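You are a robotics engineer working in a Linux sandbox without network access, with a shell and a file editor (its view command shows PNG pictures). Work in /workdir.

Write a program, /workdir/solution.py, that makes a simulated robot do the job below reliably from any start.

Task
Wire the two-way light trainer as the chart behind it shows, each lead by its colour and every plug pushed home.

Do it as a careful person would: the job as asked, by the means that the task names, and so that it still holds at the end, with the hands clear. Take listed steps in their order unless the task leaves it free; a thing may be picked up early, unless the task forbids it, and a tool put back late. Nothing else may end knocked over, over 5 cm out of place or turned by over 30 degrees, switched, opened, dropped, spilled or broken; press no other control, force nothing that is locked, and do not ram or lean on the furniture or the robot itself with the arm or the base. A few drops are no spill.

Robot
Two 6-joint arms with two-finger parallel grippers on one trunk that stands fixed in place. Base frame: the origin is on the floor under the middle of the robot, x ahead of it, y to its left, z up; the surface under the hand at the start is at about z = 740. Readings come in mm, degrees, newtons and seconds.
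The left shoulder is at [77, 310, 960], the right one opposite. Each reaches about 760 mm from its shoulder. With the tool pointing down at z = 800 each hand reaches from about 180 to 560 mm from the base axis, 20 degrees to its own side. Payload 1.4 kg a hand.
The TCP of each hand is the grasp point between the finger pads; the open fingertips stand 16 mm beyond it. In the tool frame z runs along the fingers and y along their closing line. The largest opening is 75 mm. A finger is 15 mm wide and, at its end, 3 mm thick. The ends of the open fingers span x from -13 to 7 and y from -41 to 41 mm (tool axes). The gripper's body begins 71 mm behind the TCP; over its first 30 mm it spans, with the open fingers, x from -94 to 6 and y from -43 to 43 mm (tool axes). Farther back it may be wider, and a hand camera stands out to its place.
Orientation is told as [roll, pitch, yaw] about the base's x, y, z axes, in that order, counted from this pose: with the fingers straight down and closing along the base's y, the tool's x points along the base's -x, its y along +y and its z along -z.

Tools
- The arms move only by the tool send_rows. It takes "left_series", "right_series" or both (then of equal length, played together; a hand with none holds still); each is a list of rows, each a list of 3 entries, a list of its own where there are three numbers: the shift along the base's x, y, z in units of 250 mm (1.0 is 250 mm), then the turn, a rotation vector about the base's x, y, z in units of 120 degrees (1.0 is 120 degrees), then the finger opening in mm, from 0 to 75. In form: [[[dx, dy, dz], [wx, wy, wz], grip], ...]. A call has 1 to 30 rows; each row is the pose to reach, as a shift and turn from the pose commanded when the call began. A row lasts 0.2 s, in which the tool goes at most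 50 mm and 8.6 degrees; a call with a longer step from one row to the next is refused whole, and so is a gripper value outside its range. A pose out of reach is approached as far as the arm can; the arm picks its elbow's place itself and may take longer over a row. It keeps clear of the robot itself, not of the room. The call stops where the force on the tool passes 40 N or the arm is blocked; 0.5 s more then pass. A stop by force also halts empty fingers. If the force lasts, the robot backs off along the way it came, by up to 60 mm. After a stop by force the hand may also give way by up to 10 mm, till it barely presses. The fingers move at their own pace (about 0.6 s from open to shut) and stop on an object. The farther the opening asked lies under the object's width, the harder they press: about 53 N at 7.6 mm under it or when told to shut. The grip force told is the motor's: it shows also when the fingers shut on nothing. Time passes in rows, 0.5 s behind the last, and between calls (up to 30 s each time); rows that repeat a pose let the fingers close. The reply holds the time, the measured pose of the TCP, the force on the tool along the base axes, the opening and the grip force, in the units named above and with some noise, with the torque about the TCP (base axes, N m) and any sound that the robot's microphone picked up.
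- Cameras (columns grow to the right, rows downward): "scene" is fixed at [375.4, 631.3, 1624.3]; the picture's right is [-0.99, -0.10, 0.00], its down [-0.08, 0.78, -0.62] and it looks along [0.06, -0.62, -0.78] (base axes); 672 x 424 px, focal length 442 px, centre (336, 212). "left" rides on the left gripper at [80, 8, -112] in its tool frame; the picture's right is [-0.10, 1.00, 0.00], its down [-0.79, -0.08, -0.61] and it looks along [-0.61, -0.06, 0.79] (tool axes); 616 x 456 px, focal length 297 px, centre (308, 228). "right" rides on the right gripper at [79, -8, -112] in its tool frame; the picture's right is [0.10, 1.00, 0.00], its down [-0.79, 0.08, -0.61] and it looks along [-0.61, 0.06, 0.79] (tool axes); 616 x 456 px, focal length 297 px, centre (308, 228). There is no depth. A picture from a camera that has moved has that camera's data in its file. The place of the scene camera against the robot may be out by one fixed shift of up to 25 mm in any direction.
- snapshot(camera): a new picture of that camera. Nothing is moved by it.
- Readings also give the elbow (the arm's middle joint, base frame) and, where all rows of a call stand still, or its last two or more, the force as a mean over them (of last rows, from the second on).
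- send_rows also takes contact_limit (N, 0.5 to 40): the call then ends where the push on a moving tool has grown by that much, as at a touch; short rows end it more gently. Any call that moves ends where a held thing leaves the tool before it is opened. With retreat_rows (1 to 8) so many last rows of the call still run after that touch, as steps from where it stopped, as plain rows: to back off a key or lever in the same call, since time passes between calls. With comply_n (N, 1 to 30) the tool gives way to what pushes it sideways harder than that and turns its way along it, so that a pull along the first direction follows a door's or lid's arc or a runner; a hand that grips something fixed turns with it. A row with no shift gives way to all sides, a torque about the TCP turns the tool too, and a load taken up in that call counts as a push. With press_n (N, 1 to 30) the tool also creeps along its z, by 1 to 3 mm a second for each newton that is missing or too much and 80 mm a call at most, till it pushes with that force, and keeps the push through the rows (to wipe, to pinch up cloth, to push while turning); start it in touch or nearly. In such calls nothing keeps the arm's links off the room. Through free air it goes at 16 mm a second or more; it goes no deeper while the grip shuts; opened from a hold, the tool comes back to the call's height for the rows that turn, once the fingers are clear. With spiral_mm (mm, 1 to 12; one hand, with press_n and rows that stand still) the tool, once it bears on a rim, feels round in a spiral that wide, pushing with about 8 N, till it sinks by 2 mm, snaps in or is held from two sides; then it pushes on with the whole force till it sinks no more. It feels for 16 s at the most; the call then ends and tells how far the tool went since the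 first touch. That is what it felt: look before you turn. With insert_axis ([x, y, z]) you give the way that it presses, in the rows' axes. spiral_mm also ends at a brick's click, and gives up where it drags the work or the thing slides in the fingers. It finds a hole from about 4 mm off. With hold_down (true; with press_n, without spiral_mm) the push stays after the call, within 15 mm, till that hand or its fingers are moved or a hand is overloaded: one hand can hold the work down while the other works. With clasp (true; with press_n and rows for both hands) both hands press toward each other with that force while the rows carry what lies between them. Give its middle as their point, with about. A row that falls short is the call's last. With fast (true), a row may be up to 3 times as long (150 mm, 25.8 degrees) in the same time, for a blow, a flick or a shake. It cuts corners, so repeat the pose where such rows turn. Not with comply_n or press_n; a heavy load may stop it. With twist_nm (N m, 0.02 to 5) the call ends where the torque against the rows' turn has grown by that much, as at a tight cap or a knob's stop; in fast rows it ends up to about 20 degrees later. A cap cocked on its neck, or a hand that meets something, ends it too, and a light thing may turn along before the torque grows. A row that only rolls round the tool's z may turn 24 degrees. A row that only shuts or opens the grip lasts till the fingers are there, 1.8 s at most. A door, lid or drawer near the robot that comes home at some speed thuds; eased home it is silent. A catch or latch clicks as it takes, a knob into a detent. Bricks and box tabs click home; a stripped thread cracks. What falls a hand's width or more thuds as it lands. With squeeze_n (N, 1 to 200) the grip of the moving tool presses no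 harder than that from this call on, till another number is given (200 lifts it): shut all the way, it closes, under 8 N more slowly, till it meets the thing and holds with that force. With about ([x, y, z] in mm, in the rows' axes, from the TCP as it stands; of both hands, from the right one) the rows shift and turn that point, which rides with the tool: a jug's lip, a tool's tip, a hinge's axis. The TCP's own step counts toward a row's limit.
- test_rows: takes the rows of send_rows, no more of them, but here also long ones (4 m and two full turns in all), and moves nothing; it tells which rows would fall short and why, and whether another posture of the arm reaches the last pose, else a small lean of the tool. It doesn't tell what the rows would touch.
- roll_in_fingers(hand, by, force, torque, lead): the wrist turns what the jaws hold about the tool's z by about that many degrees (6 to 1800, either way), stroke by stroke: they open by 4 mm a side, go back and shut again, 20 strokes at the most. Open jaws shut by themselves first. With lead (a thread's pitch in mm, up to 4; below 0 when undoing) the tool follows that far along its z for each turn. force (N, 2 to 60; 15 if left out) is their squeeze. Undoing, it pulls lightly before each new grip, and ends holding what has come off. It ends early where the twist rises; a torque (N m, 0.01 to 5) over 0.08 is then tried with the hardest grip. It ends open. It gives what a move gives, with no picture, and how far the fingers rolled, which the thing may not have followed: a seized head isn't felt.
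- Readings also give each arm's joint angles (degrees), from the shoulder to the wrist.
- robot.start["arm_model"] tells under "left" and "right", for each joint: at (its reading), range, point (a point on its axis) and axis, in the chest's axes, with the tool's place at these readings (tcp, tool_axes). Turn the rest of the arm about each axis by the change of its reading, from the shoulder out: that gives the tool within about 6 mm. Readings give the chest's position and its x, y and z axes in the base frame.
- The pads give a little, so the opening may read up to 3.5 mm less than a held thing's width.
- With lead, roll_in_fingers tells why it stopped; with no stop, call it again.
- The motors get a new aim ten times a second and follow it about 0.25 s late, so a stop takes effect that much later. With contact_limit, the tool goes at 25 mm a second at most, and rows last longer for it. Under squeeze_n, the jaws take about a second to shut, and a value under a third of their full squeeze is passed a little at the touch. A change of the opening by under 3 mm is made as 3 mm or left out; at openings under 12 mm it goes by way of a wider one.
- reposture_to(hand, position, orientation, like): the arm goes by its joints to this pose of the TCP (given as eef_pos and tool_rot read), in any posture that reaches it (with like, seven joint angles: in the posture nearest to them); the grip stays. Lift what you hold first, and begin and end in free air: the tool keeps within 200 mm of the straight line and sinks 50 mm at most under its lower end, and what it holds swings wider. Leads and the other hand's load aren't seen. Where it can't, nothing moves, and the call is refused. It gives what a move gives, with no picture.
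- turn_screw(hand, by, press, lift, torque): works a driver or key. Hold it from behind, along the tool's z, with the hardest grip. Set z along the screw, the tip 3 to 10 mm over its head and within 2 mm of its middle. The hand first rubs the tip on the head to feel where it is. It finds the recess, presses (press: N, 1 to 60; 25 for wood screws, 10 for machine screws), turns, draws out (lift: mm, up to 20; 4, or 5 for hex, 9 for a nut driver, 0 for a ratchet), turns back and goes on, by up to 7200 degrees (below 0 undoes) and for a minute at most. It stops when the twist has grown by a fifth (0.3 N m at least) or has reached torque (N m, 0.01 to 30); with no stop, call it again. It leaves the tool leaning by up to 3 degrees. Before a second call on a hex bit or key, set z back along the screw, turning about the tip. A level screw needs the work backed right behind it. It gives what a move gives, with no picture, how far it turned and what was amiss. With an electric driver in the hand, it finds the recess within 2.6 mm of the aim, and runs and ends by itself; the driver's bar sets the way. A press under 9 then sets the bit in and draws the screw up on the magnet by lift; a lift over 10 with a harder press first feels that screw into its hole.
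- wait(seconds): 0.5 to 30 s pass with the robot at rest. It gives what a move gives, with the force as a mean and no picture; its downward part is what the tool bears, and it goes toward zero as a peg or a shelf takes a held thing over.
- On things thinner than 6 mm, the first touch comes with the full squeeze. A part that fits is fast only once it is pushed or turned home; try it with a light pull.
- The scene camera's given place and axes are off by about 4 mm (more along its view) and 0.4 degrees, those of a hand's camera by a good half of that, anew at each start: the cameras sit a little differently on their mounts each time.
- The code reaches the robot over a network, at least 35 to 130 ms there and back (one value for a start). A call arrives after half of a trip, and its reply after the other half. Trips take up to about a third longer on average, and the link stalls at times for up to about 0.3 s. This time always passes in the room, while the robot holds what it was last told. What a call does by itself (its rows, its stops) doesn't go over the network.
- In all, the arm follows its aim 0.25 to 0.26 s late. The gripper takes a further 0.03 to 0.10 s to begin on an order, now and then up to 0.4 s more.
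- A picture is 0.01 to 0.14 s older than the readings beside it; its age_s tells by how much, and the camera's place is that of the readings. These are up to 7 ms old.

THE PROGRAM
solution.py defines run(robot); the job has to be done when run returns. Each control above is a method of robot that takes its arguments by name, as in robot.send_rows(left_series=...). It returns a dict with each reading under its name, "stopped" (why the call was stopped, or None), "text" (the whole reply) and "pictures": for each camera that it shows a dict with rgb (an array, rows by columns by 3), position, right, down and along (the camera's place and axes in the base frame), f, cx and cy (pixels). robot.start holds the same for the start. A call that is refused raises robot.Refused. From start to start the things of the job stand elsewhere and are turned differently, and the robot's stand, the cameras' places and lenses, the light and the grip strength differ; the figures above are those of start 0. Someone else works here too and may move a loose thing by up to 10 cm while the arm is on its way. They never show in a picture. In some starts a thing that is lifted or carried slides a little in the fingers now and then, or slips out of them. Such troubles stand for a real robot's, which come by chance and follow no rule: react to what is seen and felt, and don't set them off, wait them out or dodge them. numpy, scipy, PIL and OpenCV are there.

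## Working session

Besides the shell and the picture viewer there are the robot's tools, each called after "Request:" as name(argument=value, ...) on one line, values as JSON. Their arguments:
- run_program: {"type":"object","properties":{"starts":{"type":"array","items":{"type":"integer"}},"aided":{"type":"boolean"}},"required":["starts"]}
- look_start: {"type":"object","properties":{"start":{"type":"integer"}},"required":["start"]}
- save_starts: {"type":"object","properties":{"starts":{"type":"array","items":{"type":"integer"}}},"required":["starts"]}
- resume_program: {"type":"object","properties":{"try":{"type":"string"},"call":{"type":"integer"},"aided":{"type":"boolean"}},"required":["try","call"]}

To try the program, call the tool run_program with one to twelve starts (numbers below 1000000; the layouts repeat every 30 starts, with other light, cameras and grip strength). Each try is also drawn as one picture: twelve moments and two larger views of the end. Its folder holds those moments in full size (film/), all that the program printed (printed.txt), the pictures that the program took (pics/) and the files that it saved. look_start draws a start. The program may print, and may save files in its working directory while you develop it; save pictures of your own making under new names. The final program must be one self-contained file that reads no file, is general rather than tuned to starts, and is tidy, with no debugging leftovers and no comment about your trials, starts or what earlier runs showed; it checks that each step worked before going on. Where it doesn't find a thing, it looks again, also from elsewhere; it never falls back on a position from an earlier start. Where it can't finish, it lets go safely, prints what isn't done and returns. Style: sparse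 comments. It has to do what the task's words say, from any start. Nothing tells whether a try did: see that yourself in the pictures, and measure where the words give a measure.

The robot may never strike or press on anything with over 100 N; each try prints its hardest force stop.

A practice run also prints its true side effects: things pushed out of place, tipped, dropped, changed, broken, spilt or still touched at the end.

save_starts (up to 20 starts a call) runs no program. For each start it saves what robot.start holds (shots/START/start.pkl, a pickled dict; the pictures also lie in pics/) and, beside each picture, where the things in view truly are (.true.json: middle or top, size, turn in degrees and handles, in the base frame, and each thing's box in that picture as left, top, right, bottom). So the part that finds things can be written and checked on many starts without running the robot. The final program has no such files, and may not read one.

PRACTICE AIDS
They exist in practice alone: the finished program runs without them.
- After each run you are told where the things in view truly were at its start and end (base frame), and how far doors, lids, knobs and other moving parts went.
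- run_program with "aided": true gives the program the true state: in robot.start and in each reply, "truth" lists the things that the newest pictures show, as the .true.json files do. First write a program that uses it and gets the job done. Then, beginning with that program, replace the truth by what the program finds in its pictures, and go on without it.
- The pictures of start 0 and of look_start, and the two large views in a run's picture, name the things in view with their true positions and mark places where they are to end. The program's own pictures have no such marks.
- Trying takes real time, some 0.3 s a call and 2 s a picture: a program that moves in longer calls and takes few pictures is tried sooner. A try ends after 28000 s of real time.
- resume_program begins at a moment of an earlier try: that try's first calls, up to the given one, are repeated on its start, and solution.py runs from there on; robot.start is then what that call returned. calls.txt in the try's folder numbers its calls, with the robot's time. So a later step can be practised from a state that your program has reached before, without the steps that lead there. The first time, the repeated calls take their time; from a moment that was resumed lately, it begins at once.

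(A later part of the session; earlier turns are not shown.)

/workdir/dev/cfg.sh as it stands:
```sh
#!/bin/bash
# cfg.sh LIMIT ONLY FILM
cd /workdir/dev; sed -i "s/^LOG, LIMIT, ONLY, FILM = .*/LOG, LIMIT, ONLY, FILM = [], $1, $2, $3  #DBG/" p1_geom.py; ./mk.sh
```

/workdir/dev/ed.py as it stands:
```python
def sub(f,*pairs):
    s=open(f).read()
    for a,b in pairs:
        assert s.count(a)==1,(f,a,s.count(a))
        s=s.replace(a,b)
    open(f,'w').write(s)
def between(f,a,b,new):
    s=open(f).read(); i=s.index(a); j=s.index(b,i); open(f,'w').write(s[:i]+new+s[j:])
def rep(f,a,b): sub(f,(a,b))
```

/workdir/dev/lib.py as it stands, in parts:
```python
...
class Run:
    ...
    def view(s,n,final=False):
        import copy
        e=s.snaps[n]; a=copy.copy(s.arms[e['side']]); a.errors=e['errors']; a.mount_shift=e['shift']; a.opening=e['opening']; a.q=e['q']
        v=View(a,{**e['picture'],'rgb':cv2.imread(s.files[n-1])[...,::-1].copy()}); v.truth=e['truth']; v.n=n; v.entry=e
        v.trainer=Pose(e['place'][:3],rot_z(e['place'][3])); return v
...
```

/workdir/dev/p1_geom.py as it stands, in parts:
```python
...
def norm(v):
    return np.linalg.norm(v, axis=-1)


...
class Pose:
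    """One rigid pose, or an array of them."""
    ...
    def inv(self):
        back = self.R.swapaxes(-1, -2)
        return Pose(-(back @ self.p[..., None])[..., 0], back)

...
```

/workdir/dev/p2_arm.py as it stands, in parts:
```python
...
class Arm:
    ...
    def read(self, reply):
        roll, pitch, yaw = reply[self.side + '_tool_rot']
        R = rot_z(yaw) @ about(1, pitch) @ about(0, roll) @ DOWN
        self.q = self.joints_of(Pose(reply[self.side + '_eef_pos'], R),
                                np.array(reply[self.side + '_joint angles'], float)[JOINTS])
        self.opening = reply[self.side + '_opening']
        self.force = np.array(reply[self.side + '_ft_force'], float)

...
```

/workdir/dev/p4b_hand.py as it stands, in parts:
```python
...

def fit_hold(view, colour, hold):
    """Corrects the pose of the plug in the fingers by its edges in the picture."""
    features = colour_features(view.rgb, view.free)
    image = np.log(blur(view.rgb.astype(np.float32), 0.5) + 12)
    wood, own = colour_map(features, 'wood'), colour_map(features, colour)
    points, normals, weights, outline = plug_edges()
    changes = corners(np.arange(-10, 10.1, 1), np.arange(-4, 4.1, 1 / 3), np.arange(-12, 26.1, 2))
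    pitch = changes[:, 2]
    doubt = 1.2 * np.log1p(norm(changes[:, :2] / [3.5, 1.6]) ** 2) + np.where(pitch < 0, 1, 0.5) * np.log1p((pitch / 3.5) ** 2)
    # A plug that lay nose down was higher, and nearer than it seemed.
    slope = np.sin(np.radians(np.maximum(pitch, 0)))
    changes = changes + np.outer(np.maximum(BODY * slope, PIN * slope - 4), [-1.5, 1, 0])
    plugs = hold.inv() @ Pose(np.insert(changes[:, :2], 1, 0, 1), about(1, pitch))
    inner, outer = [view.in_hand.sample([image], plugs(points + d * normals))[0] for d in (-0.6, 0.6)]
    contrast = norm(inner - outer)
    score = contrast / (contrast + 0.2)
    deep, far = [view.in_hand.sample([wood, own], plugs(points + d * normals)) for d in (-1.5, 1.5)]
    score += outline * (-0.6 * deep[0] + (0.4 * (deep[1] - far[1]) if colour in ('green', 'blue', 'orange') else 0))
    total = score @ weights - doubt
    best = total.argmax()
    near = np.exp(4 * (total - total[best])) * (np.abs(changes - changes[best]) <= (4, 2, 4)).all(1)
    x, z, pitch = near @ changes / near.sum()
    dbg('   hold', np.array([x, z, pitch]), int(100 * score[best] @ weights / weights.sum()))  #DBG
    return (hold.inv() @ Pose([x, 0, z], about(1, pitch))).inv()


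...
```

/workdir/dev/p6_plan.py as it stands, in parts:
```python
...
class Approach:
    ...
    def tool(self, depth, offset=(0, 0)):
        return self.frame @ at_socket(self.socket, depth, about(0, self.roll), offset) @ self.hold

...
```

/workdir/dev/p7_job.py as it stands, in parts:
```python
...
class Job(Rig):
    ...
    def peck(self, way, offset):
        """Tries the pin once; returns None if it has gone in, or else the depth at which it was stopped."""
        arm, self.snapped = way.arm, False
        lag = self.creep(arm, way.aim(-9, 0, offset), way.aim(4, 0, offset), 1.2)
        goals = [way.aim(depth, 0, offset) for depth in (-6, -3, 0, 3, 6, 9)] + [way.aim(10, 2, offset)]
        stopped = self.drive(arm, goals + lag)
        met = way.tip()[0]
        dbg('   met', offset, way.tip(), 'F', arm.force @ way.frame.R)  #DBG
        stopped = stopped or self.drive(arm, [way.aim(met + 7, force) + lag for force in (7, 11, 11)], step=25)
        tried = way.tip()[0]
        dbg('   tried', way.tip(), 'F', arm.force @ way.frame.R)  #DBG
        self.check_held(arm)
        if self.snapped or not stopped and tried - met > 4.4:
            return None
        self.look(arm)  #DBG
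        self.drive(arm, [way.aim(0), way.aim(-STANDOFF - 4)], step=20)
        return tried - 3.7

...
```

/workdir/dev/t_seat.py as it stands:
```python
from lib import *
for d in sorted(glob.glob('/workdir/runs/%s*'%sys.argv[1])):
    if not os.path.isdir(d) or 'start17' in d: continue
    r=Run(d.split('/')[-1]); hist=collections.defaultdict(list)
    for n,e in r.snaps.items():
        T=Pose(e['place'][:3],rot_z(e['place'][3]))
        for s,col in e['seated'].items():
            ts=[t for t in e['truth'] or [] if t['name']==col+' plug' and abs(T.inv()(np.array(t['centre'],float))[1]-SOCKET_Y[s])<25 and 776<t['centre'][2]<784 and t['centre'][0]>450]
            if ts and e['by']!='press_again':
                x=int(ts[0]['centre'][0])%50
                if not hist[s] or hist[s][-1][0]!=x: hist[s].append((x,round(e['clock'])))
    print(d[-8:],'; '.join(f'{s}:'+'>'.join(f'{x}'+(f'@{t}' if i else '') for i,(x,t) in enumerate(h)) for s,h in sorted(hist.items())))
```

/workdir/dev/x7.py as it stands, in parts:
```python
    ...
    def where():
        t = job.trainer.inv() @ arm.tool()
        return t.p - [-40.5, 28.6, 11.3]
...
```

```bash
cd /workdir/dev && cat > t_holdeval.py <<'EOF'
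from lib import *
import inspect
from multiprocessing import Pool
src=open('p4b_hand.py').read()
variants={'base':src,
 'wide':src.replace('np.arange(-12, 26.1, 2)','np.arange(-24, 26.1, 2)'),
 'wide.7':src.replace('np.arange(-12, 26.1, 2)','np.arange(-24, 26.1, 2)').replace('np.where(pitch < 0, 1, 0.5)','np.where(pitch < 0, 0.7, 0.5)'),
 'wide.5':src.replace('np.arange(-12, 26.1, 2)','np.arange(-24, 26.1, 2)').replace('np.where(pitch < 0, 1, 0.5)','0.5')}
fs={}
for k,s in variants.items():
    g=dict(globals()); exec(s,g); fs[k]=g['fit_hold']
def one(d):
    r=Run(d.split('/')[-1]); out=[]; last=None
    for n,e in r.snaps.items():
        if e['by']=='lift': last=n
        if e['by']=='insert' and last:
            a,b=r.view(last),r.view(n); last=None
            t=[x['tilt'] for x in b.truth if x['name']==e['colour']+' plug' and norm(np.array(x['centre'])-b.arm.tool(b.q).p)<35]
            if not t: continue
            row=[]
            for k,f in fs.items():
                h=f(b,e['colour'],f(a,e['colour'],Pose(*a.entry['hold'])))
                row.append(np.degrees(np.arcsin((b.arm.tool(b.q)@h.inv()).R[2,0])))
            out.append((d[-3:],n,t[0],row))
    return out
with Pool(4) as p: res=sum(p.map(one,sorted(glob.glob('/workdir/runs/032*'))),[])
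E=np.array([np.abs(np.abs(r[3])-r[2]) for r in res]); print(len(res),list(fs),E.mean(0).round(2).tolist(),(E>6).sum(0))
for r,e in zip(res,E):
    if e.max()>6: print(r[:3],np.array(r[3]))
EOF
nproc; time python3 t_holdeval.py
```

```text
2
115 ['base', 'wide', 'wide.7', 'wide.5'] [89.5, 89.5, 89.21, 88.95] [115 115 115 115]
('107', 15, 90) [-0.2 -0.2 -0.1 -0.1]
('107', 22, 91) [0.5 0.5 0.8 0.9]
('107', 30, 92) [0.3 0.3 0.5 0.6]
('107', 34, 91) [-0.1 -0.1 -0.1 -0.1]
('107', 70, 90) [1.9 1.9 2.7 3.3]
('107', 78, 91) [0.5 0.5 0.8 1. ]
('107', 84, 91) [-0.1 -0.1 -0.   0.1]
('107', 116, 88) [1.  1.  1.3 1.5]
('107', 124, 90) [1.2 1.2 1.8 2.3]
('107', 130, 91) [0.4 0.4 0.7 0.9]
('107', 156, 92) [0.1 0.1 0.2 0.3]
('107', 167, 93) [0.1 0.1 0.3 0.4]
('t36', 19, 90) [-1.1 -1.1 -1.1 -1. ]
('t36', 28, 90) [-0.  -0.   0.2  0.3]
('t36', 34, 90) [1.1 1.1 1.4 1.6]
('t36', 50, 90) [2.3 2.3 2.7 3.1]
('t36', 56, 90) [2.4 2.4 2.8 3.1]
('t36', 113, 93) [1.9 1.9 2.1 2.3]
('t36', 119, 91) [0.8 0.8 1.1 1.3]
('t36', 140, 90) [0.3 0.3 0.5 0.6]
('t36', 144, 89) [0.2 0.2 0.3 0.4]
('t41', 22, 90) [1.5 1.5 1.8 2.1]
('t41', 65, 90) [0.1 0.1 1.2 2.3]
('t41', 71, 91) [2.3 2.3 3.7 4.3]
('t44', 21, 92) [2.7 2.7 3.4 4.1]
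('t44', 27, 89) [-0.  -0.   0.1  0.3]
('t44', 37, 92) [0.3 0.3 0.4 0.4]
('t44', 62, 98) [0.8 0.8 1.1 1.5]
('t44', 72, 91) [2.9 2.9 3.2 3.3]
('t44', 78, 90) [-0.1 -0.1 -0.   0.1]
('t44', 84, 89) [-0.1 -0.1 -0.   0.1]
('t44', 88, 90) [-0.  -0.   0.2  0.4]
('t44', 94, 101) [1.2 1.2 2.5 3.4]
('t44', 111, 90) [0.1 0.1 0.3 0.4]
('t44', 115, 91) [0.3 0.3 0.4 0.6]
('t49', 21, 90) [0.3 0.3 0.6 0.8]
('t49', 29, 91) [1.3 1.3 1.7 2.1]
('t49', 42, 90) [2.4 2.4 3.2 3.9]
('t49', 48, 89) [1.4 1.4 2.9 3.8]
('t49', 74, 90) [1.2 1.2 1.5 1.7]
('t49', 80, 90) [2.3 2.3 2.8 3.1]
('t49', 89, 88) [-1.  -1.  -0.9 -0.7]
('t49', 93, 90) [0.4 0.4 0.5 0.6]
('t49', 99, 89) [-0.2 -0.2  0.   0.1]
('t49', 105, 91) [1.2 1.2 1.4 1.5]
('t52', 20, 90) [0.9 0.9 1.1 1.3]
('t52', 24, 91) [1.5 1.5 2.3 2.9]
('t52', 32, 88) [0.2 0.2 0.4 0.6]
('t52', 38, 91) [2.1 2.1 2.4 2.8]
('t52', 58, 92) [0.9 0.9 1.1 1.2]
('t52', 66, 89) [-0.2 -0.2  0.1  0.3]
('t52', 72, 90) [1.6 1.6 1.9 2.2]
('t52', 81, 90) [0.8 0.8 1.3 1.7]
('t52', 85, 89) [2.  2.  2.9 4.3]
('t53', 31, 90) [0.6 0.6 0.9 1. ]
('t53', 35, 90) [0.3 0.3 0.4 0.5]
('t53', 53, 91) [1.2 1.2 1.4 1.6]
('t53', 57, 91) [2.1 2.1 3.  4.6]
('t53', 65, 91) [2.6 2.6 3.4 4.1]
('t53', 71, 91) [0.8 0.8 1.5 1.8]
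('t53', 79, 90) [3.5 3.5 3.9 4.1]
('t53', 85, 91) [1.3 1.3 1.9 2.3]
('t53', 91, 88) [-0.4 -0.4 -0.2 -0.1]
('t53', 97, 90) [1.2 1.2 1.6 1.9]
('t55', 20, 90) [1.5 1.5 1.7 2. ]
('t55', 31, 90) [1.2 1.2 1.4 1.6]
('t55', 37, 90) [0.8 0.8 1.1 1.3]
('t55', 68, 84) [-0.2 -0.2  0.   0.1]
('t55', 74, 90) [0.3 0.3 0.4 0.5]
('t55', 80, 89) [2.4 2.4 3.4 4. ]
('t55', 86, 90) [0.5 0.5 0.8 1.1]
('t55', 94, 90) [0.6 0.6 0.9 1.2]
('t55', 100, 89) [-0.2 -0.2 -0.   0. ]
('t55', 106, 88) [-0.8 -0.8 -0.6 -0.6]
('t55', 112, 90) [1.8 1.8 2.3 2.7]
('t58', 22, 90) [0.8 0.8 1.5 2.6]
('t58', 28, 89) [1.7 1.7 2.1 2.4]
('t58', 41, 89) [-0.1 -0.1  0.1  0.2]
('t58', 52, 90) [-0.5 -0.5 -0.4 -0.3]
('t58', 61, 91) [1.5 1.5 1.8 2.1]
('t58', 67, 90) [1.5 1.5 2.  2.4]
('t58', 77, 92) [0.5 0.5 0.7 0.9]
('t58', 83, 90) [0.1 0.1 0.2 0.3]
('t58', 89, 88) [-0.7 -0.7 -0.7 -0.6]
('t58', 95, 110) [1.  1.  1.4 1.8]
('t58', 110, 89) [0.7 0.7 0.9 1.1]
('t73', 20, 92) [3.8 3.8 4.6 5.1]
('t73', 28, 91) [1.8 1.8 3.4 4.4]
('t73', 38, 90) [1.3 1.3 1.9 2.2]
('t73', 44, 91) [1.2 1.2 1.4 1.6]
('t73', 48, 91) [1.8 1.8 2.2 2.6]
('t73', 71, 90) [-0.5 -0.5 -0.4 -0.3]
('t73', 78, 90) [0.8 0.8 1.1 1.3]
('t73', 85, 89) [-0.5 -0.5 -0.5 -0.4]
('t73', 89, 91) [0.4 0.4 0.5 0.7]
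('t77', 19, 90) [0.6 0.6 0.9 1.1]
('t77', 26, 91) [0.7 0.7 1.  1.2]
('t77', 34, 90) [-0.1 -0.1 -0.   0.1]
('t77', 38, 91) [-0.3 -0.3 -0.2 -0.2]
('t77', 50, 89) [1.2 1.2 1.4 1.6]
('t77', 58, 88) [0.8 0.8 1.  1.1]
('t77', 84, 92) [-0.4 -0.4 -0.3 -0.3]
('t77', 105, 90) [0.1 0.1 0.4 0.7]
('t77', 111, 90) [0.7 0.7 0.9 1.1]
('t77', 118, 90) [-0.5 -0.5 -0.4 -0.3]
('t77', 124, 92) [0.4 0.4 0.6 0.7]
('t77', 134, 92) [0.8 0.8 1.  1.1]
('t89', 26, 90) [0.8 0.8 1.  1.1]
('t89', 30, 90) [2.6 2.6 2.9 3.1]
('t89', 38, 91) [0.5 0.5 0.7 0.8]
('t89', 42, 90) [0.9 0.9 1.1 1.2]
('t89', 52, 88) [-0.7 -0.7 -0.4 -0.3]
('t89', 82, 90) [0.4 0.4 0.5 0.5]
('t89', 108, 89) [1.8 1.8 2.4 2.8]
('t89', 114, 90) [0.6 0.6 0.7 0.8]
real	0m40.053s
user	1m1.502s
sys	0m16.344s
```

```bash
cd /workdir/dev && python3 - <<'EOF'
from ed import rep
rep('p7_job.py',"if self.snapped or not stopped and tried - met > 4.4:","if self.snapped or not stopped and (tried - met > 4.4 or tried > 10):")
EOF
./cfg.sh 2600 "()" False; df -h /workdir | tail -1
```

```text
1959 ../solution.py
/dev/vda        252G  2.7G   79G   4% /
```

Request:
run_program(starts=[66,71,103,74,137,78,79,82,88,119,101,133], aided=true)

```text
start 66: the program ran to its end; ended at 1076 s after 656 calls; force stops 0; side effects: none; picture: runs/035_start66/film.png
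truly, at the start (base frame, mm): brown patch lead middle [586.0, 376.0, 743.0]; brown plug middle [602.0, 272.0, 746.0], turned 176.0 degrees; brown plug middle [556.0, 275.0, 746.0], turned 176.0 degrees; black patch lead middle [674.0, -492.0, 743.0]; black plug middle [621.0, -400.0, 746.0], turned 17.0 degrees; black plug middle [665.0, -387.0, 746.0], turned 17.0 degrees; grey patch lead middle [397.0, 302.0, 744.0]; grey plug middle [471.0, 222.0, 747.0], turned -149.0 degrees; grey plug middle [428.0, 203.0, 746.0], turned -149.0 degrees; orange patch lead middle [435.0, -395.0, 743.0]; orange plug middle [413.0, -292.0, 746.0], turned 0.0 degrees; orange plug middle [459.0, -292.0, 746.0], turned 0.0 degrees; blue patch lead middle [383.0, -283.0, 742.0]; blue plug middle [396.0, -131.0, 746.0], turned -10.0 degrees; blue plug middle [442.0, -139.0, 746.0], turned -10.0 degrees; green patch lead middle [428.0, 226.0, 742.0]
truly, at the end (base frame, mm): brown patch lead middle [363.0, 55.0, 762.0]; brown plug middle [463.0, 83.0, 780.0], turned -90.0 degrees; brown plug middle [463.0, 29.0, 780.0], turned -90.0 degrees; black patch lead middle [391.0, -17.0, 768.0]; black plug middle [463.0, -7.0, 780.0], turned -90.0 degrees; black plug middle [463.0, -97.0, 780.0], turned -90.0 degrees; grey patch lead middle [365.0, -91.0, 758.0]; grey plug middle [463.0, -43.0, 780.0], turned -90.0 degrees; grey plug middle [463.0, -133.0, 780.0], turned -90.0 degrees; orange patch lead middle [364.0, -185.0, 764.0]; orange plug middle [463.0, -169.0, 780.0], turned -90.0 degrees; orange plug middle [463.0, -223.0, 780.0], turned -90.0 degrees; blue patch lead middle [366.0, -86.0, 763.0]; blue plug middle [463.0, 119.0, 780.0], turned -90.0 degrees; blue plug middle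 [463.0, -259.0, 780.0], turned -90.0 degrees; green patch lead middle [377.0, -62.0, 755.0]
All plugs are home.

start 71: the program ran to its end; ended at 1362 s after 896 calls; force stops 0; side effects: none; picture: runs/035_start71/film.png
truly, at the start (base frame, mm): brown patch lead middle [666.0, 328.0, 743.0]; black patch lead middle [647.0, -479.0, 743.0]; black plug middle [647.0, -373.0, 746.0], turned -13.0 degrees; black plug middle [692.0, -383.0, 746.0], turned -13.0 degrees; grey patch lead middle [433.0, 354.0, 743.0]; grey plug middle [510.0, 281.0, 746.0], turned -146.0 degrees; grey plug middle [472.0, 256.0, 746.0], turned -146.0 degrees; orange patch lead middle [439.0, -465.0, 744.0]; orange plug middle [420.0, -362.0, 746.0], turned -1.0 degrees; orange plug middle [465.0, -363.0, 746.0], turned -3.0 degrees; blue patch lead middle [465.0, -366.0, 742.0]; blue plug middle [436.0, -214.0, 746.0], turned 3.0 degrees; blue plug middle [482.0, -212.0, 746.0], turned 3.0 degrees; green patch lead middle [350.0, 215.0, 740.0]; green plug middle [428.0, 64.0, 746.0], turned -160.0 degrees; green plug middle [384.0, 48.0, 746.0], turned -160.0 degrees
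truly, at the end (base frame, mm): brown patch lead middle [412.0, 56.0, 765.0]; brown plug middle [513.0, 83.0, 780.0], turned -90.0 degrees; brown plug middle [513.0, 29.0, 780.0], turned -90.0 degrees; black patch lead middle [414.0, -55.0, 762.0]; black plug middle [513.0, -7.0, 780.0], turned -90.0 degrees; black plug middle [513.0, -97.0, 780.0], turned -90.0 degrees; grey patch lead middle [412.0, -88.0, 767.0]; grey plug middle [513.0, -43.0, 780.0], turned -90.0 degrees; grey plug middle [513.0, -133.0, 780.0], turned -90.0 degrees; orange patch lead middle [422.0, -178.0, 763.0]; orange plug middle [513.0, -169.0, 780.0], turned 91.0 degrees; orange plug middle [513.0, -223.0, 780.0], turned 90.0 degrees; blue patch lead middle [406.0, -67.0, 761.0]; blue plug middle [513.0, 119.0, 780.0], turned -90.0 degrees; blue plug middle [513.0, -259.0, 780.0], turned -90.0 degrees; green patch lead middle [413.0, -60.0, 756.0]
All plugs are home.

start 103: the program ran to its end; ended at 1062 s after 666 calls; force stops 0; side effects: none; picture: runs/035_start103/film.png
truly, at the start (base frame, mm): brown patch lead middle [565.0, 474.0, 743.0]; brown plug middle [630.0, 391.0, 746.0], turned -155.0 degrees; brown plug middle [588.0, 371.0, 746.0], turned -155.0 degrees; black patch lead middle [709.0, -398.0, 743.0]; black plug middle [670.0, -300.0, 746.0], turned 9.0 degrees; black plug middle [715.0, -292.0, 746.0], turned 9.0 degrees; grey patch lead middle [396.0, 416.0, 743.0]; grey plug middle [410.0, 311.0, 746.0], turned 175.0 degrees; grey plug middle [364.0, 315.0, 746.0], turned 175.0 degrees; orange patch lead middle [523.0, -390.0, 743.0]; orange plug middle [473.0, -295.0, 746.0], turned 18.0 degrees; orange plug middle [518.0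, -286.0, 746.0], turned 15.0 degrees; blue patch lead middle [496.0, -352.0, 744.0]; blue plug middle [427.0, -259.0, 746.0], turned 2.0 degrees; blue plug middle [442.0, -181.0, 746.0], turned 21.0 degrees; green patch lead middle [404.0, 261.0, 744.0]
truly, at the end (base frame, mm): brown patch lead middle [412.0, 154.0, 764.0]; brown plug middle [513.0, 183.0, 780.0], turned -90.0 degrees; brown plug middle [513.0, 129.0, 780.0], turned -90.0 degrees; black patch lead middle [412.0, 49.0, 768.0]; black plug middle [513.0, 93.0, 780.0], turned -90.0 degrees; black plug middle [513.0, 3.0, 780.0], turned -91.0 degrees; grey patch lead middle [420.0, 7.0, 764.0]; grey plug middle [513.0, -33.0, 780.0], turned 133.0 degrees; grey plug middle [513.0, 57.0, 780.0], turned -90.0 degrees; orange patch lead middle [413.0, -91.0, 761.0]; orange plug middle [513.0, -69.0, 780.0], turned -90.0 degrees; orange plug middle [513.0, -123.0, 780.0], turned -90.0 degrees; blue patch lead middle [413.0, 20.0, 761.0]; blue plug middle [513.0, -159.0, 780.0], turned -90.0 degrees; blue plug middle [513.0, 219.0, 780.0], turned -89.0 degrees; green patch lead middle [401.0, 32.0, 756.0]
All plugs are home.

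start 74: the program ran to its end; ended at 1420 s after 847 calls; force stops 0; side effects: none; picture: runs/035_start74/film.png
truly, at the start (base frame, mm): brown patch lead middle [666.0, 442.0, 743.0]; brown plug middle [655.0, 337.0, 746.0], turned 161.0 degrees; brown plug middle [612.0, 351.0, 746.0], turned 161.0 degrees; black patch lead middle [644.0, -457.0, 743.0]; black plug middle [643.0, -351.0, 746.0], turned -12.0 degrees; black plug middle [688.0, -361.0, 746.0], turned -12.0 degrees; grey patch lead middle [569.0, 385.0, 743.0]; grey plug middle [607.0, 287.0, 746.0], turned -172.0 degrees; grey plug middle [561.0, 280.0, 746.0], turned -172.0 degrees; orange patch lead middle [554.0, -424.0, 745.0]; orange plug middle [491.0, -340.0, 746.0], turned 25.0 degrees; orange plug middle [533.0, -319.0, 746.0], turned 24.0 degrees; blue patch lead middle [532.0, -388.0, 743.0]; blue plug middle [430.0, -271.0, 746.0], turned 34.0 degrees; blue plug middle [469.0, -246.0, 746.0], turned 34.0 degrees; green patch lead middle [439.0, 305.0, 742.0]
truly, at the end (base frame, mm): brown patch lead middle [413.0, 106.0, 762.0]; brown plug middle [513.0, 133.0, 780.0], turned -90.0 degrees; brown plug middle [513.0, 79.0, 780.0], turned -90.0 degrees; black patch lead middle [420.0, 4.0, 766.0]; black plug middle [513.0, -47.0, 780.0], turned -90.0 degrees; black plug middle [513.0, 43.0, 780.0], turned -62.0 degrees; grey patch lead middle [412.0, -39.0, 769.0]; grey plug middle [513.0, 7.0, 780.0], turned -90.0 degrees; grey plug middle [513.0, -83.0, 780.0], turned -90.0 degrees; orange patch lead middle [415.0, -135.0, 768.0]; orange plug middle [513.0, -119.0, 780.0], turned -90.0 degrees; orange plug middle [513.0, -173.0, 780.0], turned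 -90.0 degrees; blue patch lead middle [411.0, -12.0, 758.0]; blue plug middle [513.0, 169.0, 780.0], turned -90.0 degrees; blue plug middle [513.0, -209.0, 780.0], turned -91.0 degrees; green patch lead middle [408.0, -24.0, 756.0]
All plugs are home.

start 137: the program ran to its end; ended at 1584 s after 1078 calls; force stops 1, the hardest at 40 N; side effects: none; picture: runs/035_start137/film.png
truly, at the start (base frame, mm): brown patch lead middle [743.0, -177.0, 743.0]; brown plug middle [691.0, -269.0, 746.0], turned 138.0 degrees; brown plug middle [657.0, -238.0, 746.0], turned 138.0 degrees; black patch lead middle [151.0, -754.0, 743.0]; black plug middle [211.0, -667.0, 746.0], turned -48.0 degrees; black plug middle [242.0, -701.0, 746.0], turned -48.0 degrees; grey patch lead middle [623.0, -79.0, 743.0]; grey plug middle [627.0, -184.0, 746.0], turned 169.0 degrees; grey plug middle [581.0, -176.0, 746.0], turned 169.0 degrees; orange patch lead middle [82.0, -694.0, 743.0]; orange plug middle [149.0, -612.0, 746.0], turned -52.0 degrees; orange plug middle [177.0, -649.0, 746.0], turned -52.0 degrees; blue patch lead middle [175.0, -515.0, 742.0]; blue plug middle [271.0, -393.0, 746.0], turned -46.0 degrees; blue plug middle [302.0, -426.0, 746.0], turned -46.0 degrees; green patch lead middle [622.0, -143.0, 745.0]
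truly, at the end (base frame, mm): brown patch lead middle [417.0, -246.0, 769.0]; brown plug middle [454.0, -342.0, 780.0], turned -135.0 degrees; brown plug middle [492.0, -304.0, 780.0], turned 70.0 degrees; black patch lead middle [325.0, -337.0, 777.0]; black plug middle [365.0, -431.0, 780.0], turned 45.0 degrees; black plug middle [429.0, -368.0, 780.0], turned -135.0 degrees; grey patch lead middle [304.0, -353.0, 760.0]; grey plug middle [403.0, -393.0, 780.0], turned -135.0 degrees; grey plug middle [339.0, -456.0, 780.0], turned -135.0 degrees; orange patch lead middle [223.0, -432.0, 763.0]; orange plug middle [314.0, -482.0, 780.0], turned -135.0 degrees; orange plug middle [275.0, -520.0, 780.0], turned -133.0 degrees; blue patch lead middle [318.0, -337.0, 756.0]; blue plug middle [518.0, -278.0, 780.0], turned -135.0 degrees; blue plug middle [250.0, -546.0, 780.0], turned -135.0 degrees; green patch lead middle [319.0, -359.0, 757.0]
All plugs are home.

start 78: the program ran to its end; ended at 984 s after 608 calls; force stops 0; side effects: none; picture: runs/035_start78/film.png
truly, at the start (base frame, mm): brown patch lead middle [580.0, 295.0, 743.0]; black patch lead middle [594.0, -558.0, 743.0]; black plug middle [557.0, -459.0, 746.0], turned 8.0 degrees; black plug middle [602.0, -453.0, 746.0], turned 8.0 degrees; grey patch lead middle [448.0, 291.0, 743.0]; grey plug middle [503.0, 200.0, 746.0], turned -161.0 degrees; grey plug middle [459.0, 186.0, 746.0], turned -161.0 degrees; orange patch lead middle [430.0, -493.0, 743.0]; orange plug middle [462.0, -393.0, 746.0], turned -30.0 degrees; orange plug middle [502.0, -416.0, 746.0], turned -30.0 degrees; blue patch lead middle [390.0, -304.0, 742.0]; blue plug middle [454.0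, -163.0, 746.0], turned -33.0 degrees; blue plug middle [493.0, -188.0, 746.0], turned -33.0 degrees; green patch lead middle [484.0, 206.0, 744.0]; green plug middle [486.0, 35.0, 746.0], turned 162.0 degrees; green plug middle [442.0, 49.0, 746.0], turned 162.0 degrees
truly, at the end (base frame, mm): brown patch lead middle [413.0, 6.0, 762.0]; brown plug middle [513.0, 33.0, 780.0], turned -90.0 degrees; brown plug middle [513.0, -21.0, 780.0], turned -90.0 degrees; black patch lead middle [418.0, -105.0, 768.0]; black plug middle [513.0, -147.0, 780.0], turned -134.0 degrees; black plug middle [513.0, -57.0, 780.0], turned -90.0 degrees; grey patch lead middle [422.0, -133.0, 762.0]; grey plug middle [513.0, -183.0, 780.0], turned -91.0 degrees; grey plug middle [513.0, -93.0, 780.0], turned 16.0 degrees; orange patch lead middle [413.0, -245.0, 761.0]; orange plug middle [513.0, -219.0, 780.0], turned -90.0 degrees; orange plug middle [513.0, -273.0, 780.0], turned -90.0 degrees; blue patch lead middle [411.0, -121.0, 754.0]; blue plug middle [513.0, 69.0, 780.0], turned -90.0 degrees; blue plug middle [513.0, -309.0, 780.0], turned -90.0 degrees; green patch lead middle [406.0, -114.0, 755.0]
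All plugs are home.

start 79: the program ran to its end; ended at 1041 s after 657 calls; force stops 0; side effects: none; picture: runs/035_start79/film.png
truly, at the start (base frame, mm): brown patch lead middle [560.0, 381.0, 743.0]; brown plug middle [559.0, 275.0, 746.0], turned 167.0 degrees; brown plug middle [514.0, 286.0, 746.0], turned 167.0 degrees; black patch lead middle [627.0, -461.0, 743.0]; black plug middle [554.0, -384.0, 746.0], turned 31.0 degrees; black plug middle [594.0, -361.0, 746.0], turned 31.0 degrees; grey patch lead middle [392.0, 329.0, 743.0]; grey plug middle [411.0, 225.0, 746.0], turned 178.0 degrees; grey plug middle [365.0, 227.0, 746.0], turned 178.0 degrees; orange patch lead middle [428.0, -478.0, 743.0]; orange plug middle [420.0, -373.0, 746.0], turned -8.0 degrees; orange plug middle [466.0, -379.0, 746.0], turned -8.0 degrees; blue patch lead middle [340.0, -258.0, 742.0]; blue plug middle [367.0, -106.0, 746.0], turned -18.0 degrees; blue plug middle [410.0, -120.0, 746.0], turned -18.0 degrees; green patch lead middle [362.0, 282.0, 743.0]
truly, at the end (base frame, mm): brown patch lead middle [363.0, 59.0, 770.0]; brown plug middle [463.0, 29.0, 780.0], turned -90.0 degrees; brown plug middle [463.0, 83.0, 780.0], turned 90.0 degrees; black patch lead middle [368.0, -47.0, 769.0]; black plug middle [463.0, -97.0, 780.0], turned -90.0 degrees; black plug middle [463.0, -7.0, 780.0], turned 149.0 degrees; grey patch lead middle [363.0, -89.0, 763.0]; grey plug middle [463.0, -43.0, 780.0], turned -90.0 degrees; grey plug middle [463.0, -133.0, 780.0], turned -90.0 degrees; orange patch lead middle [366.0, -200.0, 767.0]; orange plug middle [463.0, -223.0, 780.0], turned -11.0 degrees; orange plug middle [463.0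, -169.0, 780.0], turned -90.0 degrees; blue patch lead middle [359.0, -68.0, 755.0]; blue plug middle [463.0, 119.0, 780.0], turned -90.0 degrees; blue plug middle [463.0, -259.0, 780.0], turned -91.0 degrees; green patch lead middle [358.0, -74.0, 756.0]
All plugs are home.

start 82: the program ran to its end; ended at 972 s after 621 calls; force stops 0; side effects: none; picture: runs/035_start82/film.png
truly, at the start (base frame, mm): brown patch lead middle [565.0, 339.0, 743.0]; brown plug middle [630.0, 256.0, 746.0], turned -155.0 degrees; brown plug middle [589.0, 236.0, 746.0], turned -155.0 degrees; black patch lead middle [610.0, -543.0, 743.0]; black plug middle [574.0, -444.0, 746.0], turned 7.0 degrees; black plug middle [619.0, -438.0, 746.0], turned 7.0 degrees; grey patch lead middle [454.0, 267.0, 744.0]; grey plug middle [524.0, 181.0, 746.0], turned -153.0 degrees; grey plug middle [480.0, 171.0, 746.0], turned -148.0 degrees; orange patch lead middle [485.0, -545.0, 743.0]; orange plug middle [488.0, -440.0, 746.0], turned -14.0 degrees; orange plug middle [532.0, -451.0, 746.0], turned -14.0 degrees; blue patch lead middle [446.0, -436.0, 742.0]; blue plug middle [409.0, -298.0, 746.0], turned 25.0 degrees; blue plug middle [451.0, -278.0, 746.0], turned 25.0 degrees; green patch lead middle [414.0, 209.0, 743.0]
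truly, at the end (base frame, mm): brown patch lead middle [413.0, 6.0, 762.0]; brown plug middle [513.0, 33.0, 780.0], turned -90.0 degrees; brown plug middle [513.0, -21.0, 780.0], turned -90.0 degrees; black patch lead middle [413.0, -97.0, 771.0]; black plug middle [513.0, -147.0, 780.0], turned -90.0 degrees; black plug middle [513.0, -57.0, 780.0], turned 90.0 degrees; grey patch lead middle [423.0, -138.0, 761.0]; grey plug middle [513.0, -183.0, 780.0], turned 123.0 degrees; grey plug middle [513.0, -93.0, 780.0], turned -90.0 degrees; orange patch lead middle [425.0, -223.0, 773.0]; orange plug middle [513.0, -273.0, 780.0], turned 90.0 degrees; orange plug middle [513.0, -219.0, 780.0], turned -90.0 degrees; blue patch lead middle [421.0, -123.0, 763.0]; blue plug middle [513.0, 69.0, 780.0], turned -90.0 degrees; blue plug middle [513.0, -309.0, 780.0], turned -91.0 degrees; green patch lead middle [410.0, -115.0, 757.0]
All plugs are home.

start 88: the program ran to its end; ended at 1227 s after 730 calls; force stops 0; side effects: none; picture: runs/035_start88/film.png
truly, at the start (base frame, mm): brown patch lead middle [693.0, 255.0, 743.0]; brown plug middle [660.0, 154.0, 746.0], turned 149.0 degrees; brown plug middle [621.0, 178.0, 746.0], turned 149.0 degrees; black patch lead middle [636.0, -570.0, 743.0]; black plug middle [595.0, -473.0, 746.0], turned 10.0 degrees; black plug middle [640.0, -464.0, 746.0], turned 10.0 degrees; grey patch lead middle [507.0, 303.0, 743.0]; grey plug middle [491.0, 199.0, 746.0], turned 159.0 degrees; grey plug middle [448.0, 215.0, 746.0], turned 159.0 degrees; orange patch lead middle [490.0, -537.0, 743.0]; orange plug middle [472.0, -433.0, 746.0], turned -3.0 degrees; orange plug middle [518.0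, -435.0, 746.0], turned -3.0 degrees; blue patch lead middle [298.0, -451.0, 739.0]; blue plug middle [353.0, -307.0, 746.0], turned -29.0 degrees; blue plug middle [393.0, -329.0, 746.0], turned -29.0 degrees; green patch lead middle [409.0, 158.0, 742.0]
truly, at the end (base frame, mm): brown patch lead middle [362.0, 6.0, 762.0]; brown plug middle [463.0, 33.0, 780.0], turned -90.0 degrees; brown plug middle [462.0, -21.0, 780.0], turned -90.0 degrees; black patch lead middle [368.0, -98.0, 767.0]; black plug middle [463.0, -147.0, 780.0], turned -90.0 degrees; black plug middle [463.0, -57.0, 780.0], turned 40.0 degrees; grey patch lead middle [367.0, -138.0, 769.0]; grey plug middle [463.0, -183.0, 780.0], turned -118.0 degrees; grey plug middle [463.0, -93.0, 780.0], turned -90.0 degrees; orange patch lead middle [364.0, -249.0, 766.0]; orange plug middle [459.0, -273.0, 780.0], turned 53.0 degrees; orange plug middle [463.0, -219.0, 780.0], turned -90.0 degrees; blue patch lead middle [357.0, -121.0, 754.0]; blue plug middle [463.0, 69.0, 780.0], turned -90.0 degrees; blue plug middle [463.0, -309.0, 780.0], turned -90.0 degrees; green patch lead middle [416.0, -116.0, 771.0]
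Not done: orange to socket 10

start 119: the program ran to its end; ended at 1693 s after 1036 calls; force stops 1, the hardest at 40 N; side effects: tw grey lead a on the floor; tw grey lead b on the floor; picture: runs/035_start119/film.png
truly, at the start (base frame, mm): brown patch lead middle [542.0, 493.0, 743.0]; brown plug middle [548.0, 388.0, 746.0], turned 170.0 degrees; brown plug middle [502.0, 396.0, 746.0], turned 170.0 degrees; black patch lead middle [526.0, -435.0, 743.0]; black plug middle [525.0, -329.0, 746.0], turned -13.0 degrees; black plug middle [570.0, -339.0, 746.0], turned -13.0 degrees; grey patch lead middle [334.0, 388.0, 744.0]; grey plug middle [363.0, 281.0, 746.0], turned -178.0 degrees; grey plug middle [294.0, 290.0, 746.0], turned 175.0 degrees; orange patch lead middle [393.0, -324.0, 744.0]; orange plug middle [370.0, -226.0, 746.0], turned -4.0 degrees; orange plug middle [416.0, -218.0, 746.0], turned -2.0 degrees; blue patch lead middle [404.0, -313.0, 742.0]; blue plug middle [382.0, -159.0, 746.0], turned 1.0 degrees; blue plug middle [432.0, -161.0, 746.0], turned -1.0 degrees; green patch lead middle [310.0, 264.0, 742.0]
truly, at the end (base frame, mm): brown patch lead middle [363.0, 157.0, 760.0]; brown plug middle [463.0, 183.0, 780.0], turned -90.0 degrees; brown plug middle [463.0, 129.0, 780.0], turned -90.0 degrees; black patch lead middle [373.0, 49.0, 762.0]; black plug middle [463.0, 3.0, 780.0], turned -90.0 degrees; black plug middle [463.0, 93.0, 780.0], turned -90.0 degrees; orange patch lead middle [380.0, -115.0, 766.0]; orange plug middle [463.0, -123.0, 780.0], turned -90.0 degrees; orange plug middle [463.0, -69.0, 780.0], turned -90.0 degrees; blue patch lead middle [375.0, 44.0, 766.0]; blue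 plug middle [463.0, 219.0, 780.0], turned -90.0 degrees; blue plug middle [463.0, -159.0, 780.0], turned -90.0 degrees; green patch lead middle [385.0, 25.0, 768.0]; green plug middle [463.0, 255.0, 780.0], turned -90.0 degrees; green plug middle [463.0, -195.0, 780.0], turned -91.0 degrees; brown banded coil middle [380.0, 594.0, 766.0], turned -90.0 degrees
Not done: grey to socket 6, grey to socket 8

start 101: the program ran to its end; ended at 1280 s after 778 calls; force stops 0; side effects: none; picture: runs/035_start101/film.png
truly, at the start (base frame, mm): brown patch lead middle [666.0, 328.0, 743.0]; brown plug middle [648.0, 224.0, 746.0], turned 158.0 degrees; black patch lead middle [647.0, -479.0, 743.0]; black plug middle [647.0, -373.0, 746.0], turned -13.0 degrees; black plug middle [692.0, -383.0, 746.0], turned -13.0 degrees; grey patch lead middle [433.0, 354.0, 743.0]; grey plug middle [510.0, 281.0, 746.0], turned -146.0 degrees; grey plug middle [472.0, 256.0, 746.0], turned -146.0 degrees; orange patch lead middle [439.0, -465.0, 744.0]; orange plug middle [420.0, -362.0, 746.0], turned -1.0 degrees; orange plug middle [465.0, -363.0, 746.0], turned -3.0 degrees; blue patch lead middle [465.0, -366.0, 742.0]; blue plug middle [436.0, -214.0, 746.0], turned 3.0 degrees; blue plug middle [482.0, -212.0, 746.0], turned 3.0 degrees; green patch lead middle [350.0, 215.0, 740.0]; green plug middle [428.0, 64.0, 746.0], turned -160.0 degrees
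truly, at the end (base frame, mm): brown patch lead middle [413.0, 56.0, 762.0]; brown plug middle [513.0, 83.0, 780.0], turned -90.0 degrees; brown plug middle [513.0, 29.0, 780.0], turned -90.0 degrees; black patch lead middle [478.0, -48.0, 783.0]; black plug middle [513.0, -97.0, 780.0], turned -90.0 degrees; black plug middle [513.0, -7.0, 780.0], turned -89.0 degrees; grey patch lead middle [411.0, -89.0, 766.0]; grey plug middle [511.0, -43.0, 780.0], turned -90.0 degrees; grey plug middle [513.0, -133.0, 780.0], turned -90.0 degrees; orange patch lead middle [425.0, -175.0, 761.0]; orange plug middle [513.0, -223.0, 780.0], turned -90.0 degrees; orange plug middle [513.0, -169.0, 780.0], turned -78.0 degrees; blue patch lead middle [403.0, -74.0, 759.0]; blue plug middle [513.0, 119.0, 780.0], turned -90.0 degrees; blue plug middle [513.0, -259.0, 780.0], turned -90.0 degrees; green patch lead middle [414.0, -65.0, 763.0]
Not done: grey to socket 6

start 133: the program ran to its end; ended at 1094 s after 691 calls; force stops 0; side effects: none; picture: runs/035_start133/film.png
truly, at the start (base frame, mm): brown patch lead middle [565.0, 474.0, 743.0]; brown plug middle [630.0, 391.0, 746.0], turned -155.0 degrees; brown plug middle [588.0, 371.0, 746.0], turned -155.0 degrees; black patch lead middle [709.0, -398.0, 743.0]; black plug middle [670.0, -300.0, 746.0], turned 9.0 degrees; black plug middle [715.0, -292.0, 746.0], turned 9.0 degrees; grey patch lead middle [396.0, 416.0, 743.0]; grey plug middle [410.0, 311.0, 746.0], turned 175.0 degrees; grey plug middle [364.0, 315.0, 746.0], turned 175.0 degrees; orange patch lead middle [523.0, -390.0, 743.0]; orange plug middle [473.0, -295.0, 746.0], turned 18.0 degrees; orange plug middle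 [518.0, -286.0, 746.0], turned 15.0 degrees; blue patch lead middle [496.0, -352.0, 744.0]; blue plug middle [427.0, -259.0, 746.0], turned 2.0 degrees; blue plug middle [442.0, -181.0, 746.0], turned 21.0 degrees; green patch lead middle [404.0, 261.0, 744.0]
truly, at the end (base frame, mm): brown patch lead middle [411.0, 154.0, 768.0]; brown plug middle [513.0, 183.0, 780.0], turned -90.0 degrees; brown plug middle [513.0, 129.0, 780.0], turned -90.0 degrees; black patch lead middle [418.0, 50.0, 772.0]; black plug middle [513.0, 3.0, 780.0], turned -90.0 degrees; black plug middle [513.0, 93.0, 780.0], turned -43.0 degrees; grey patch lead middle [418.0, 8.0, 767.0]; grey plug middle [513.0, -33.0, 780.0], turned 154.0 degrees; grey plug middle [512.0, 57.0, 780.0], turned -90.0 degrees; orange patch lead middle [413.0, -90.0, 762.0]; orange plug middle [513.0, -69.0, 780.0], turned -90.0 degrees; orange plug middle [513.0, -123.0, 780.0], turned -90.0 degrees; blue patch lead middle [408.0, 21.0, 763.0]; blue plug middle [513.0, -159.0, 780.0], turned -90.0 degrees; blue plug middle [513.0, 219.0, 780.0], turned -179.0 degrees; green patch lead middle [401.0, 32.0, 756.0]
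All plugs are home.
```

```bash
cd /workdir/dev && python3 summ.py 035; python3 t_seat.py 035 | tail -n 14 | cut -c1-200
```

```text
start66:  |grn 62s0l.p1* |blu 116s10r.p1* 166s1r.p1* |gry 211s7l.p2* 286s5l.p1* |grn 328s11lR!CAUGHT 360s11rt 389s11r.p1* |bla 437s4r.p3? again4p1* 552s6ltT!CAUGHT 602s6l!NOTTHERE 622s6l.p3? again6p2* |bro 714s3l.p3? again3p2* 829s2r.p3? again2p1* |ora 909s8r.p3* 989s9r.p3? again9p1* END 1075.6 [] 
start71:  |grn 60s0l!NOTTHERE 76s0l.p3* |blu 128s10r.p1* |grn 177s11r.p2* |ora 229s9rR!CAUGHT 283s9r..........R~!HELD 439s9r.p3? again9p1* 528s8r.p3? again8p2* |blu 598s1rt!NOTTHERE 608s1r.p2* |bla 664s4r.p1* 731s6rt!EMPTY 749tT!CAUGHT 787tT!CAUGHT 828s6r!EMPTY 853s6r!STAND 871s6rtT 893 again4.p1* 968s6r.p1* |gry 1014s7l.p3? again7p2* 1115s5l.p3? again5p2* |bro 1184s3l.p3? again3p1* 1300s2l.p1* END 1362.5 [] 
start74:  |grn 59s0l.p1* |blu 110s10r.p2* |grn 174s11l.p2* |ora 232s9r.p3* 317s8r...p3? again8p2* |blu 417tT!CAUGHT 465s1ltT!CAUGHT 507tT!CAUGHT 552s1l!NOTTHERE 579tT!CAUGHT 629t again10.p2* 739s1l.p3* |bla 801s6r.p1* 880s4l.p2* |gry 932s7l.p3?p1* 1020s5l.p3? again5p3* |bro 1095s3l.p3? again3p2* 1197s2l.p3? again2p1* g11=0.9 again11p3? g11=1.4 again11p3? again11p3? END 1419.8 [] 
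start78:  |blu 58s10r.p1* |grn 113s0l.p2* |blu 174s1r.p3* |gry 234s7l.p2* 312s5r.p1* |grn 361s11rtT!CAUGHT 390s11r!STAND 409s11rtT 437s11r.p3? again11p2* |bla 520s4r.p1* 594s6r..p2* |bro 649s3l.p3* 734s2l.p3? again2p1* |ora 801s8r.p3? again8p1* 894s9r.p3? again9p1* END 984.2 [] 
start79:  |blu 61s10r.p1* |grn 108s0l.p2* |blu 171s1r.p2* |gry 229s5lR!UNCLEAN 266s5ltT 296s5lt!NOTTHERE 336s5ltT 385s5l.p3? again5p1* 488s7r.p3? again7p1* |grn 558s11l.p1* |bla 616s6r.p1* 711s4l.p3? again4p1* |bro 782s3l.p1* 861s2l.p1* |ora 904s8r.p1* 976s9r.p1* END 1040.9 [] 
start82:  |grn 54s0l.p2* |blu 112s10r.p1* |gry 163s5l.p1* 235s7r.p3? again7p1* |grn 314s11r.p3? again11p1* |ora 391s8r.p3? again8p1* 480s9rR!UNCLEAN 509s9r.p3? again9p1* |blu 581s1rtT 601s1r.p1* |bla 656s6r.p1* 729s4r.p3? again4p1* |bro 806s3l.p3? again3p1* 909s2l.p1* END 971.5 [] 
start88:  |grn 58s0l.p3* |blu 119s10r.p2* |grn 179s11r.p3? again11p3? |blu 257s1rR!HELD 306s1l.p1* |bla 354s6r.p3? again6p1* 460s4r.p2* |gry 507s5l.p3? again5p3* 617s7r..p2* |bro 678s3l.p2* 775s2r.p3? again2p1* |ora 857s8r.p3? again8p1* 956s9r.p3? again9p3* g9=2.0 g11=1.5 again9p3? again11p1* g9=2.8 again9p3? g9=2.3 again9p3? g9=1.9 again9p3? g9=3.1 END 1227.0 [9] 
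start101:  |grn 61s0l!NOTTHERE 76s0l.p3* |blu 129s10r.p2* |grn 182s11r.p3? again11p2* |ora 259s9r.p1* 331s8r.p3? again8p1* |blu 396s1rR!CAUGHT 426s1r!NOTTHERE 432s1l!NOTTHERE 446s1rtT 471s1l.p3? again1p2* |bla 547s6r.p2* 626s4r.p1* |gry 673s7l.p3? again7p2* 770s5l.....p3? again5p3? |bro 888s3l.p3? again3p2* 1010s2l.p1* g4=1.5 g5=4.0 again4p3? again5p3? g5=4.0 again5p3? g5=4.0 again5p3? g5=4.0 again5p3? g5=4.0 END 1280.4 [5] 
start103:  |grn 61s0l.p3* |blu 123s10r.p1* |gry 186s5l.p3? again5p2* 286s7l.p2* |grn 342s11r.p3? again11p1* |ora 416s9r.p1* 484s8l.p3? again8p1* |blu 555tT 606s1r.p1* |bla 657s6r!REACH 679s4r!REACH 698s6rt!EMPTY 730s4r.p2* 808s6l!NOTTHERE 820s6l.p3? again6p1* |bro 885s3l.p3? again3p1* 995s2l.p3* END 1061.8 [] 
start119:  |grn 61s0l.p1* |blu 109s10r.p3? again10p1* |bro 195s2l.p1* 272s3l.p1* |grn 312s11r.p3? again11p2* |ora 391s9rR!HELD 450s8l.p1* 531s9ltT 558s9lR!CAUGHT 585s9rtT!CAUGHT 629s9lR!UNCLEAN 655s9lR!UNCLEAN 680s9lR!UNCLEAN 708 again8.p1* |blu 775s1r!NOTTHERE 789s1rtT!CAUGHT 819s1rt!FAT 838s1r!NOTTHERE 853s1l!NOTTHERE 867s1rtT!CAUGHT 889 again10!the plug does not come ou 930 again10.p3* |bla 1022s6r...p2* 1124s4l.p1* |gry 1173t!LOST g2=1.4 again2p3? |ora 1255s9l.p3? again9p2* |blu 1345s1l.p3? again1p2* |gry 1428t!LOST g9=4.0 again9p3? 1500t!LOST g9=4.0 again9p3? 1579t!LOST g9=4.0 again9p3? 1649t!LOST END 1693.2 [5, 7] 
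start133:  |grn 62s0l.p2* |blu 112s10r.p1* |gry 168s5l.p1* 243s7l.p2* |grn 299s11r.p3? again11p1* |ora 374s9r..p1* 459s8r.p3? again8p1* |blu 534s1rtT 582s1r.p3?R!NOTIN 652s1lR!UNCLEAN 690s1lR!UNCLEAN 715s1l.p3? again1p1* |bla 780s6rt.p2* 882s4l.p3? again4p2* |bro 955s3l.p1* 1034s2l.p1* END 1094.4 [] 
start137:  |blu 36s1r.p1* |grn 89s11rR 136s11r~R 174s11rR 212s11rR!UNCLEAN 242s11r~~.p3? again11p1* |blu 318s10rR 351s10r.p3? again10p2* |gry 429tT 479s7r.p3? again7p1* 577s5r.p3? again5p1* |grn 645s0r.p1* |bla 703s4r.p3? again4p1* 798s6rR!UNCLEAN 828s6r.p1* |bro 869t 912s3rR 974s3rR!UNCLEAN 1021s3rR 1087s3r..........R~!NOPIN 1248s3r.p1* 1317s2r.p2* |ora 1366s8r.p3? again8p1* 1456s9r!NOTTHERE 1466s9r.p2? again9p3? g9=3.5 again9p1* END 1584.4 [] 
start101 0:13; 1:6>13@550; 2:13; 3:10>13@1012; 4:11>13@1104; 5:8>10@896>11@1134; 6:13; 7:8>13@773; 8:8>13@398; 9:13; 10:13; 11:13
start103 0:13; 1:13; 2:13; 3:6>13@997; 4:13; 5:8>13@292; 6:7>13@887; 7:13; 8:9>13@562; 9:13; 10:13; 11:13
start119 0:13; 1:6>13@1430; 2:12>13@1260; 3:13; 4:13; 6:13; 8:13; 9:6>13@1347; 10:10>13@197>12@932>13@1023; 11:13
start133 0:13; 1:9>13@782; 2:13; 3:13; 4:9>8@938>13@957; 5:12; 6:13; 7:13; 8:7>13@541; 9:13; 10:13; 11:13
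start137 0:43; 1:17>18@105>17@212>18@259; 2:42; 3:4
_start66 0:13; 1:13; 2:9>13@911; 3:9>13@831; 4:9>13@559; 5:13; 6:10>13@716; 7:13; 8:13; 9:8>13@1062; 10:13
_start71 0:13; 1:13; 2:13; 3:9>13@1303; 4:13; 5:7>13@1192; 6:13; 7:8>13@1117; 8:8>13@600; 9:9>13@530; 10:13; 11:13
_start74 1:13; 2:9>13@1270; 3:9>13@1200; 4:13; 5:9>13@1097; 6:13; 7:13; 8:8>13@425; 9:13; 10:12>11@630>13@741
_start78 0:13; 1:13; 2:11>13@808; 3:13; 4:13; 5:13; 6:13; 7:13; 8:7>13@897; 9:8>13@970; 10:13; 11:13
_start79 0:13; 1:13; 2:13; 3:13; 4:9>13@784; 5:11>13@495; 6:13; 7:10>13@564; 8:13; 9:13; 10:13
_start82 1:13; 2:13; 3:9>13@912; 4:8>13@814; 5:13; 6:13; 7:9>13@316; 8:8>13@482; 9:10>13@583; 10:13
_start88 0:13; 1:13; 2:11>13@859; 3:12; 4:13; 5:9>13@624; 6:8>13@462; 7:13; 8:8>13@958; 9:10>9@1073>10@1142>9@1218; 10:13
```

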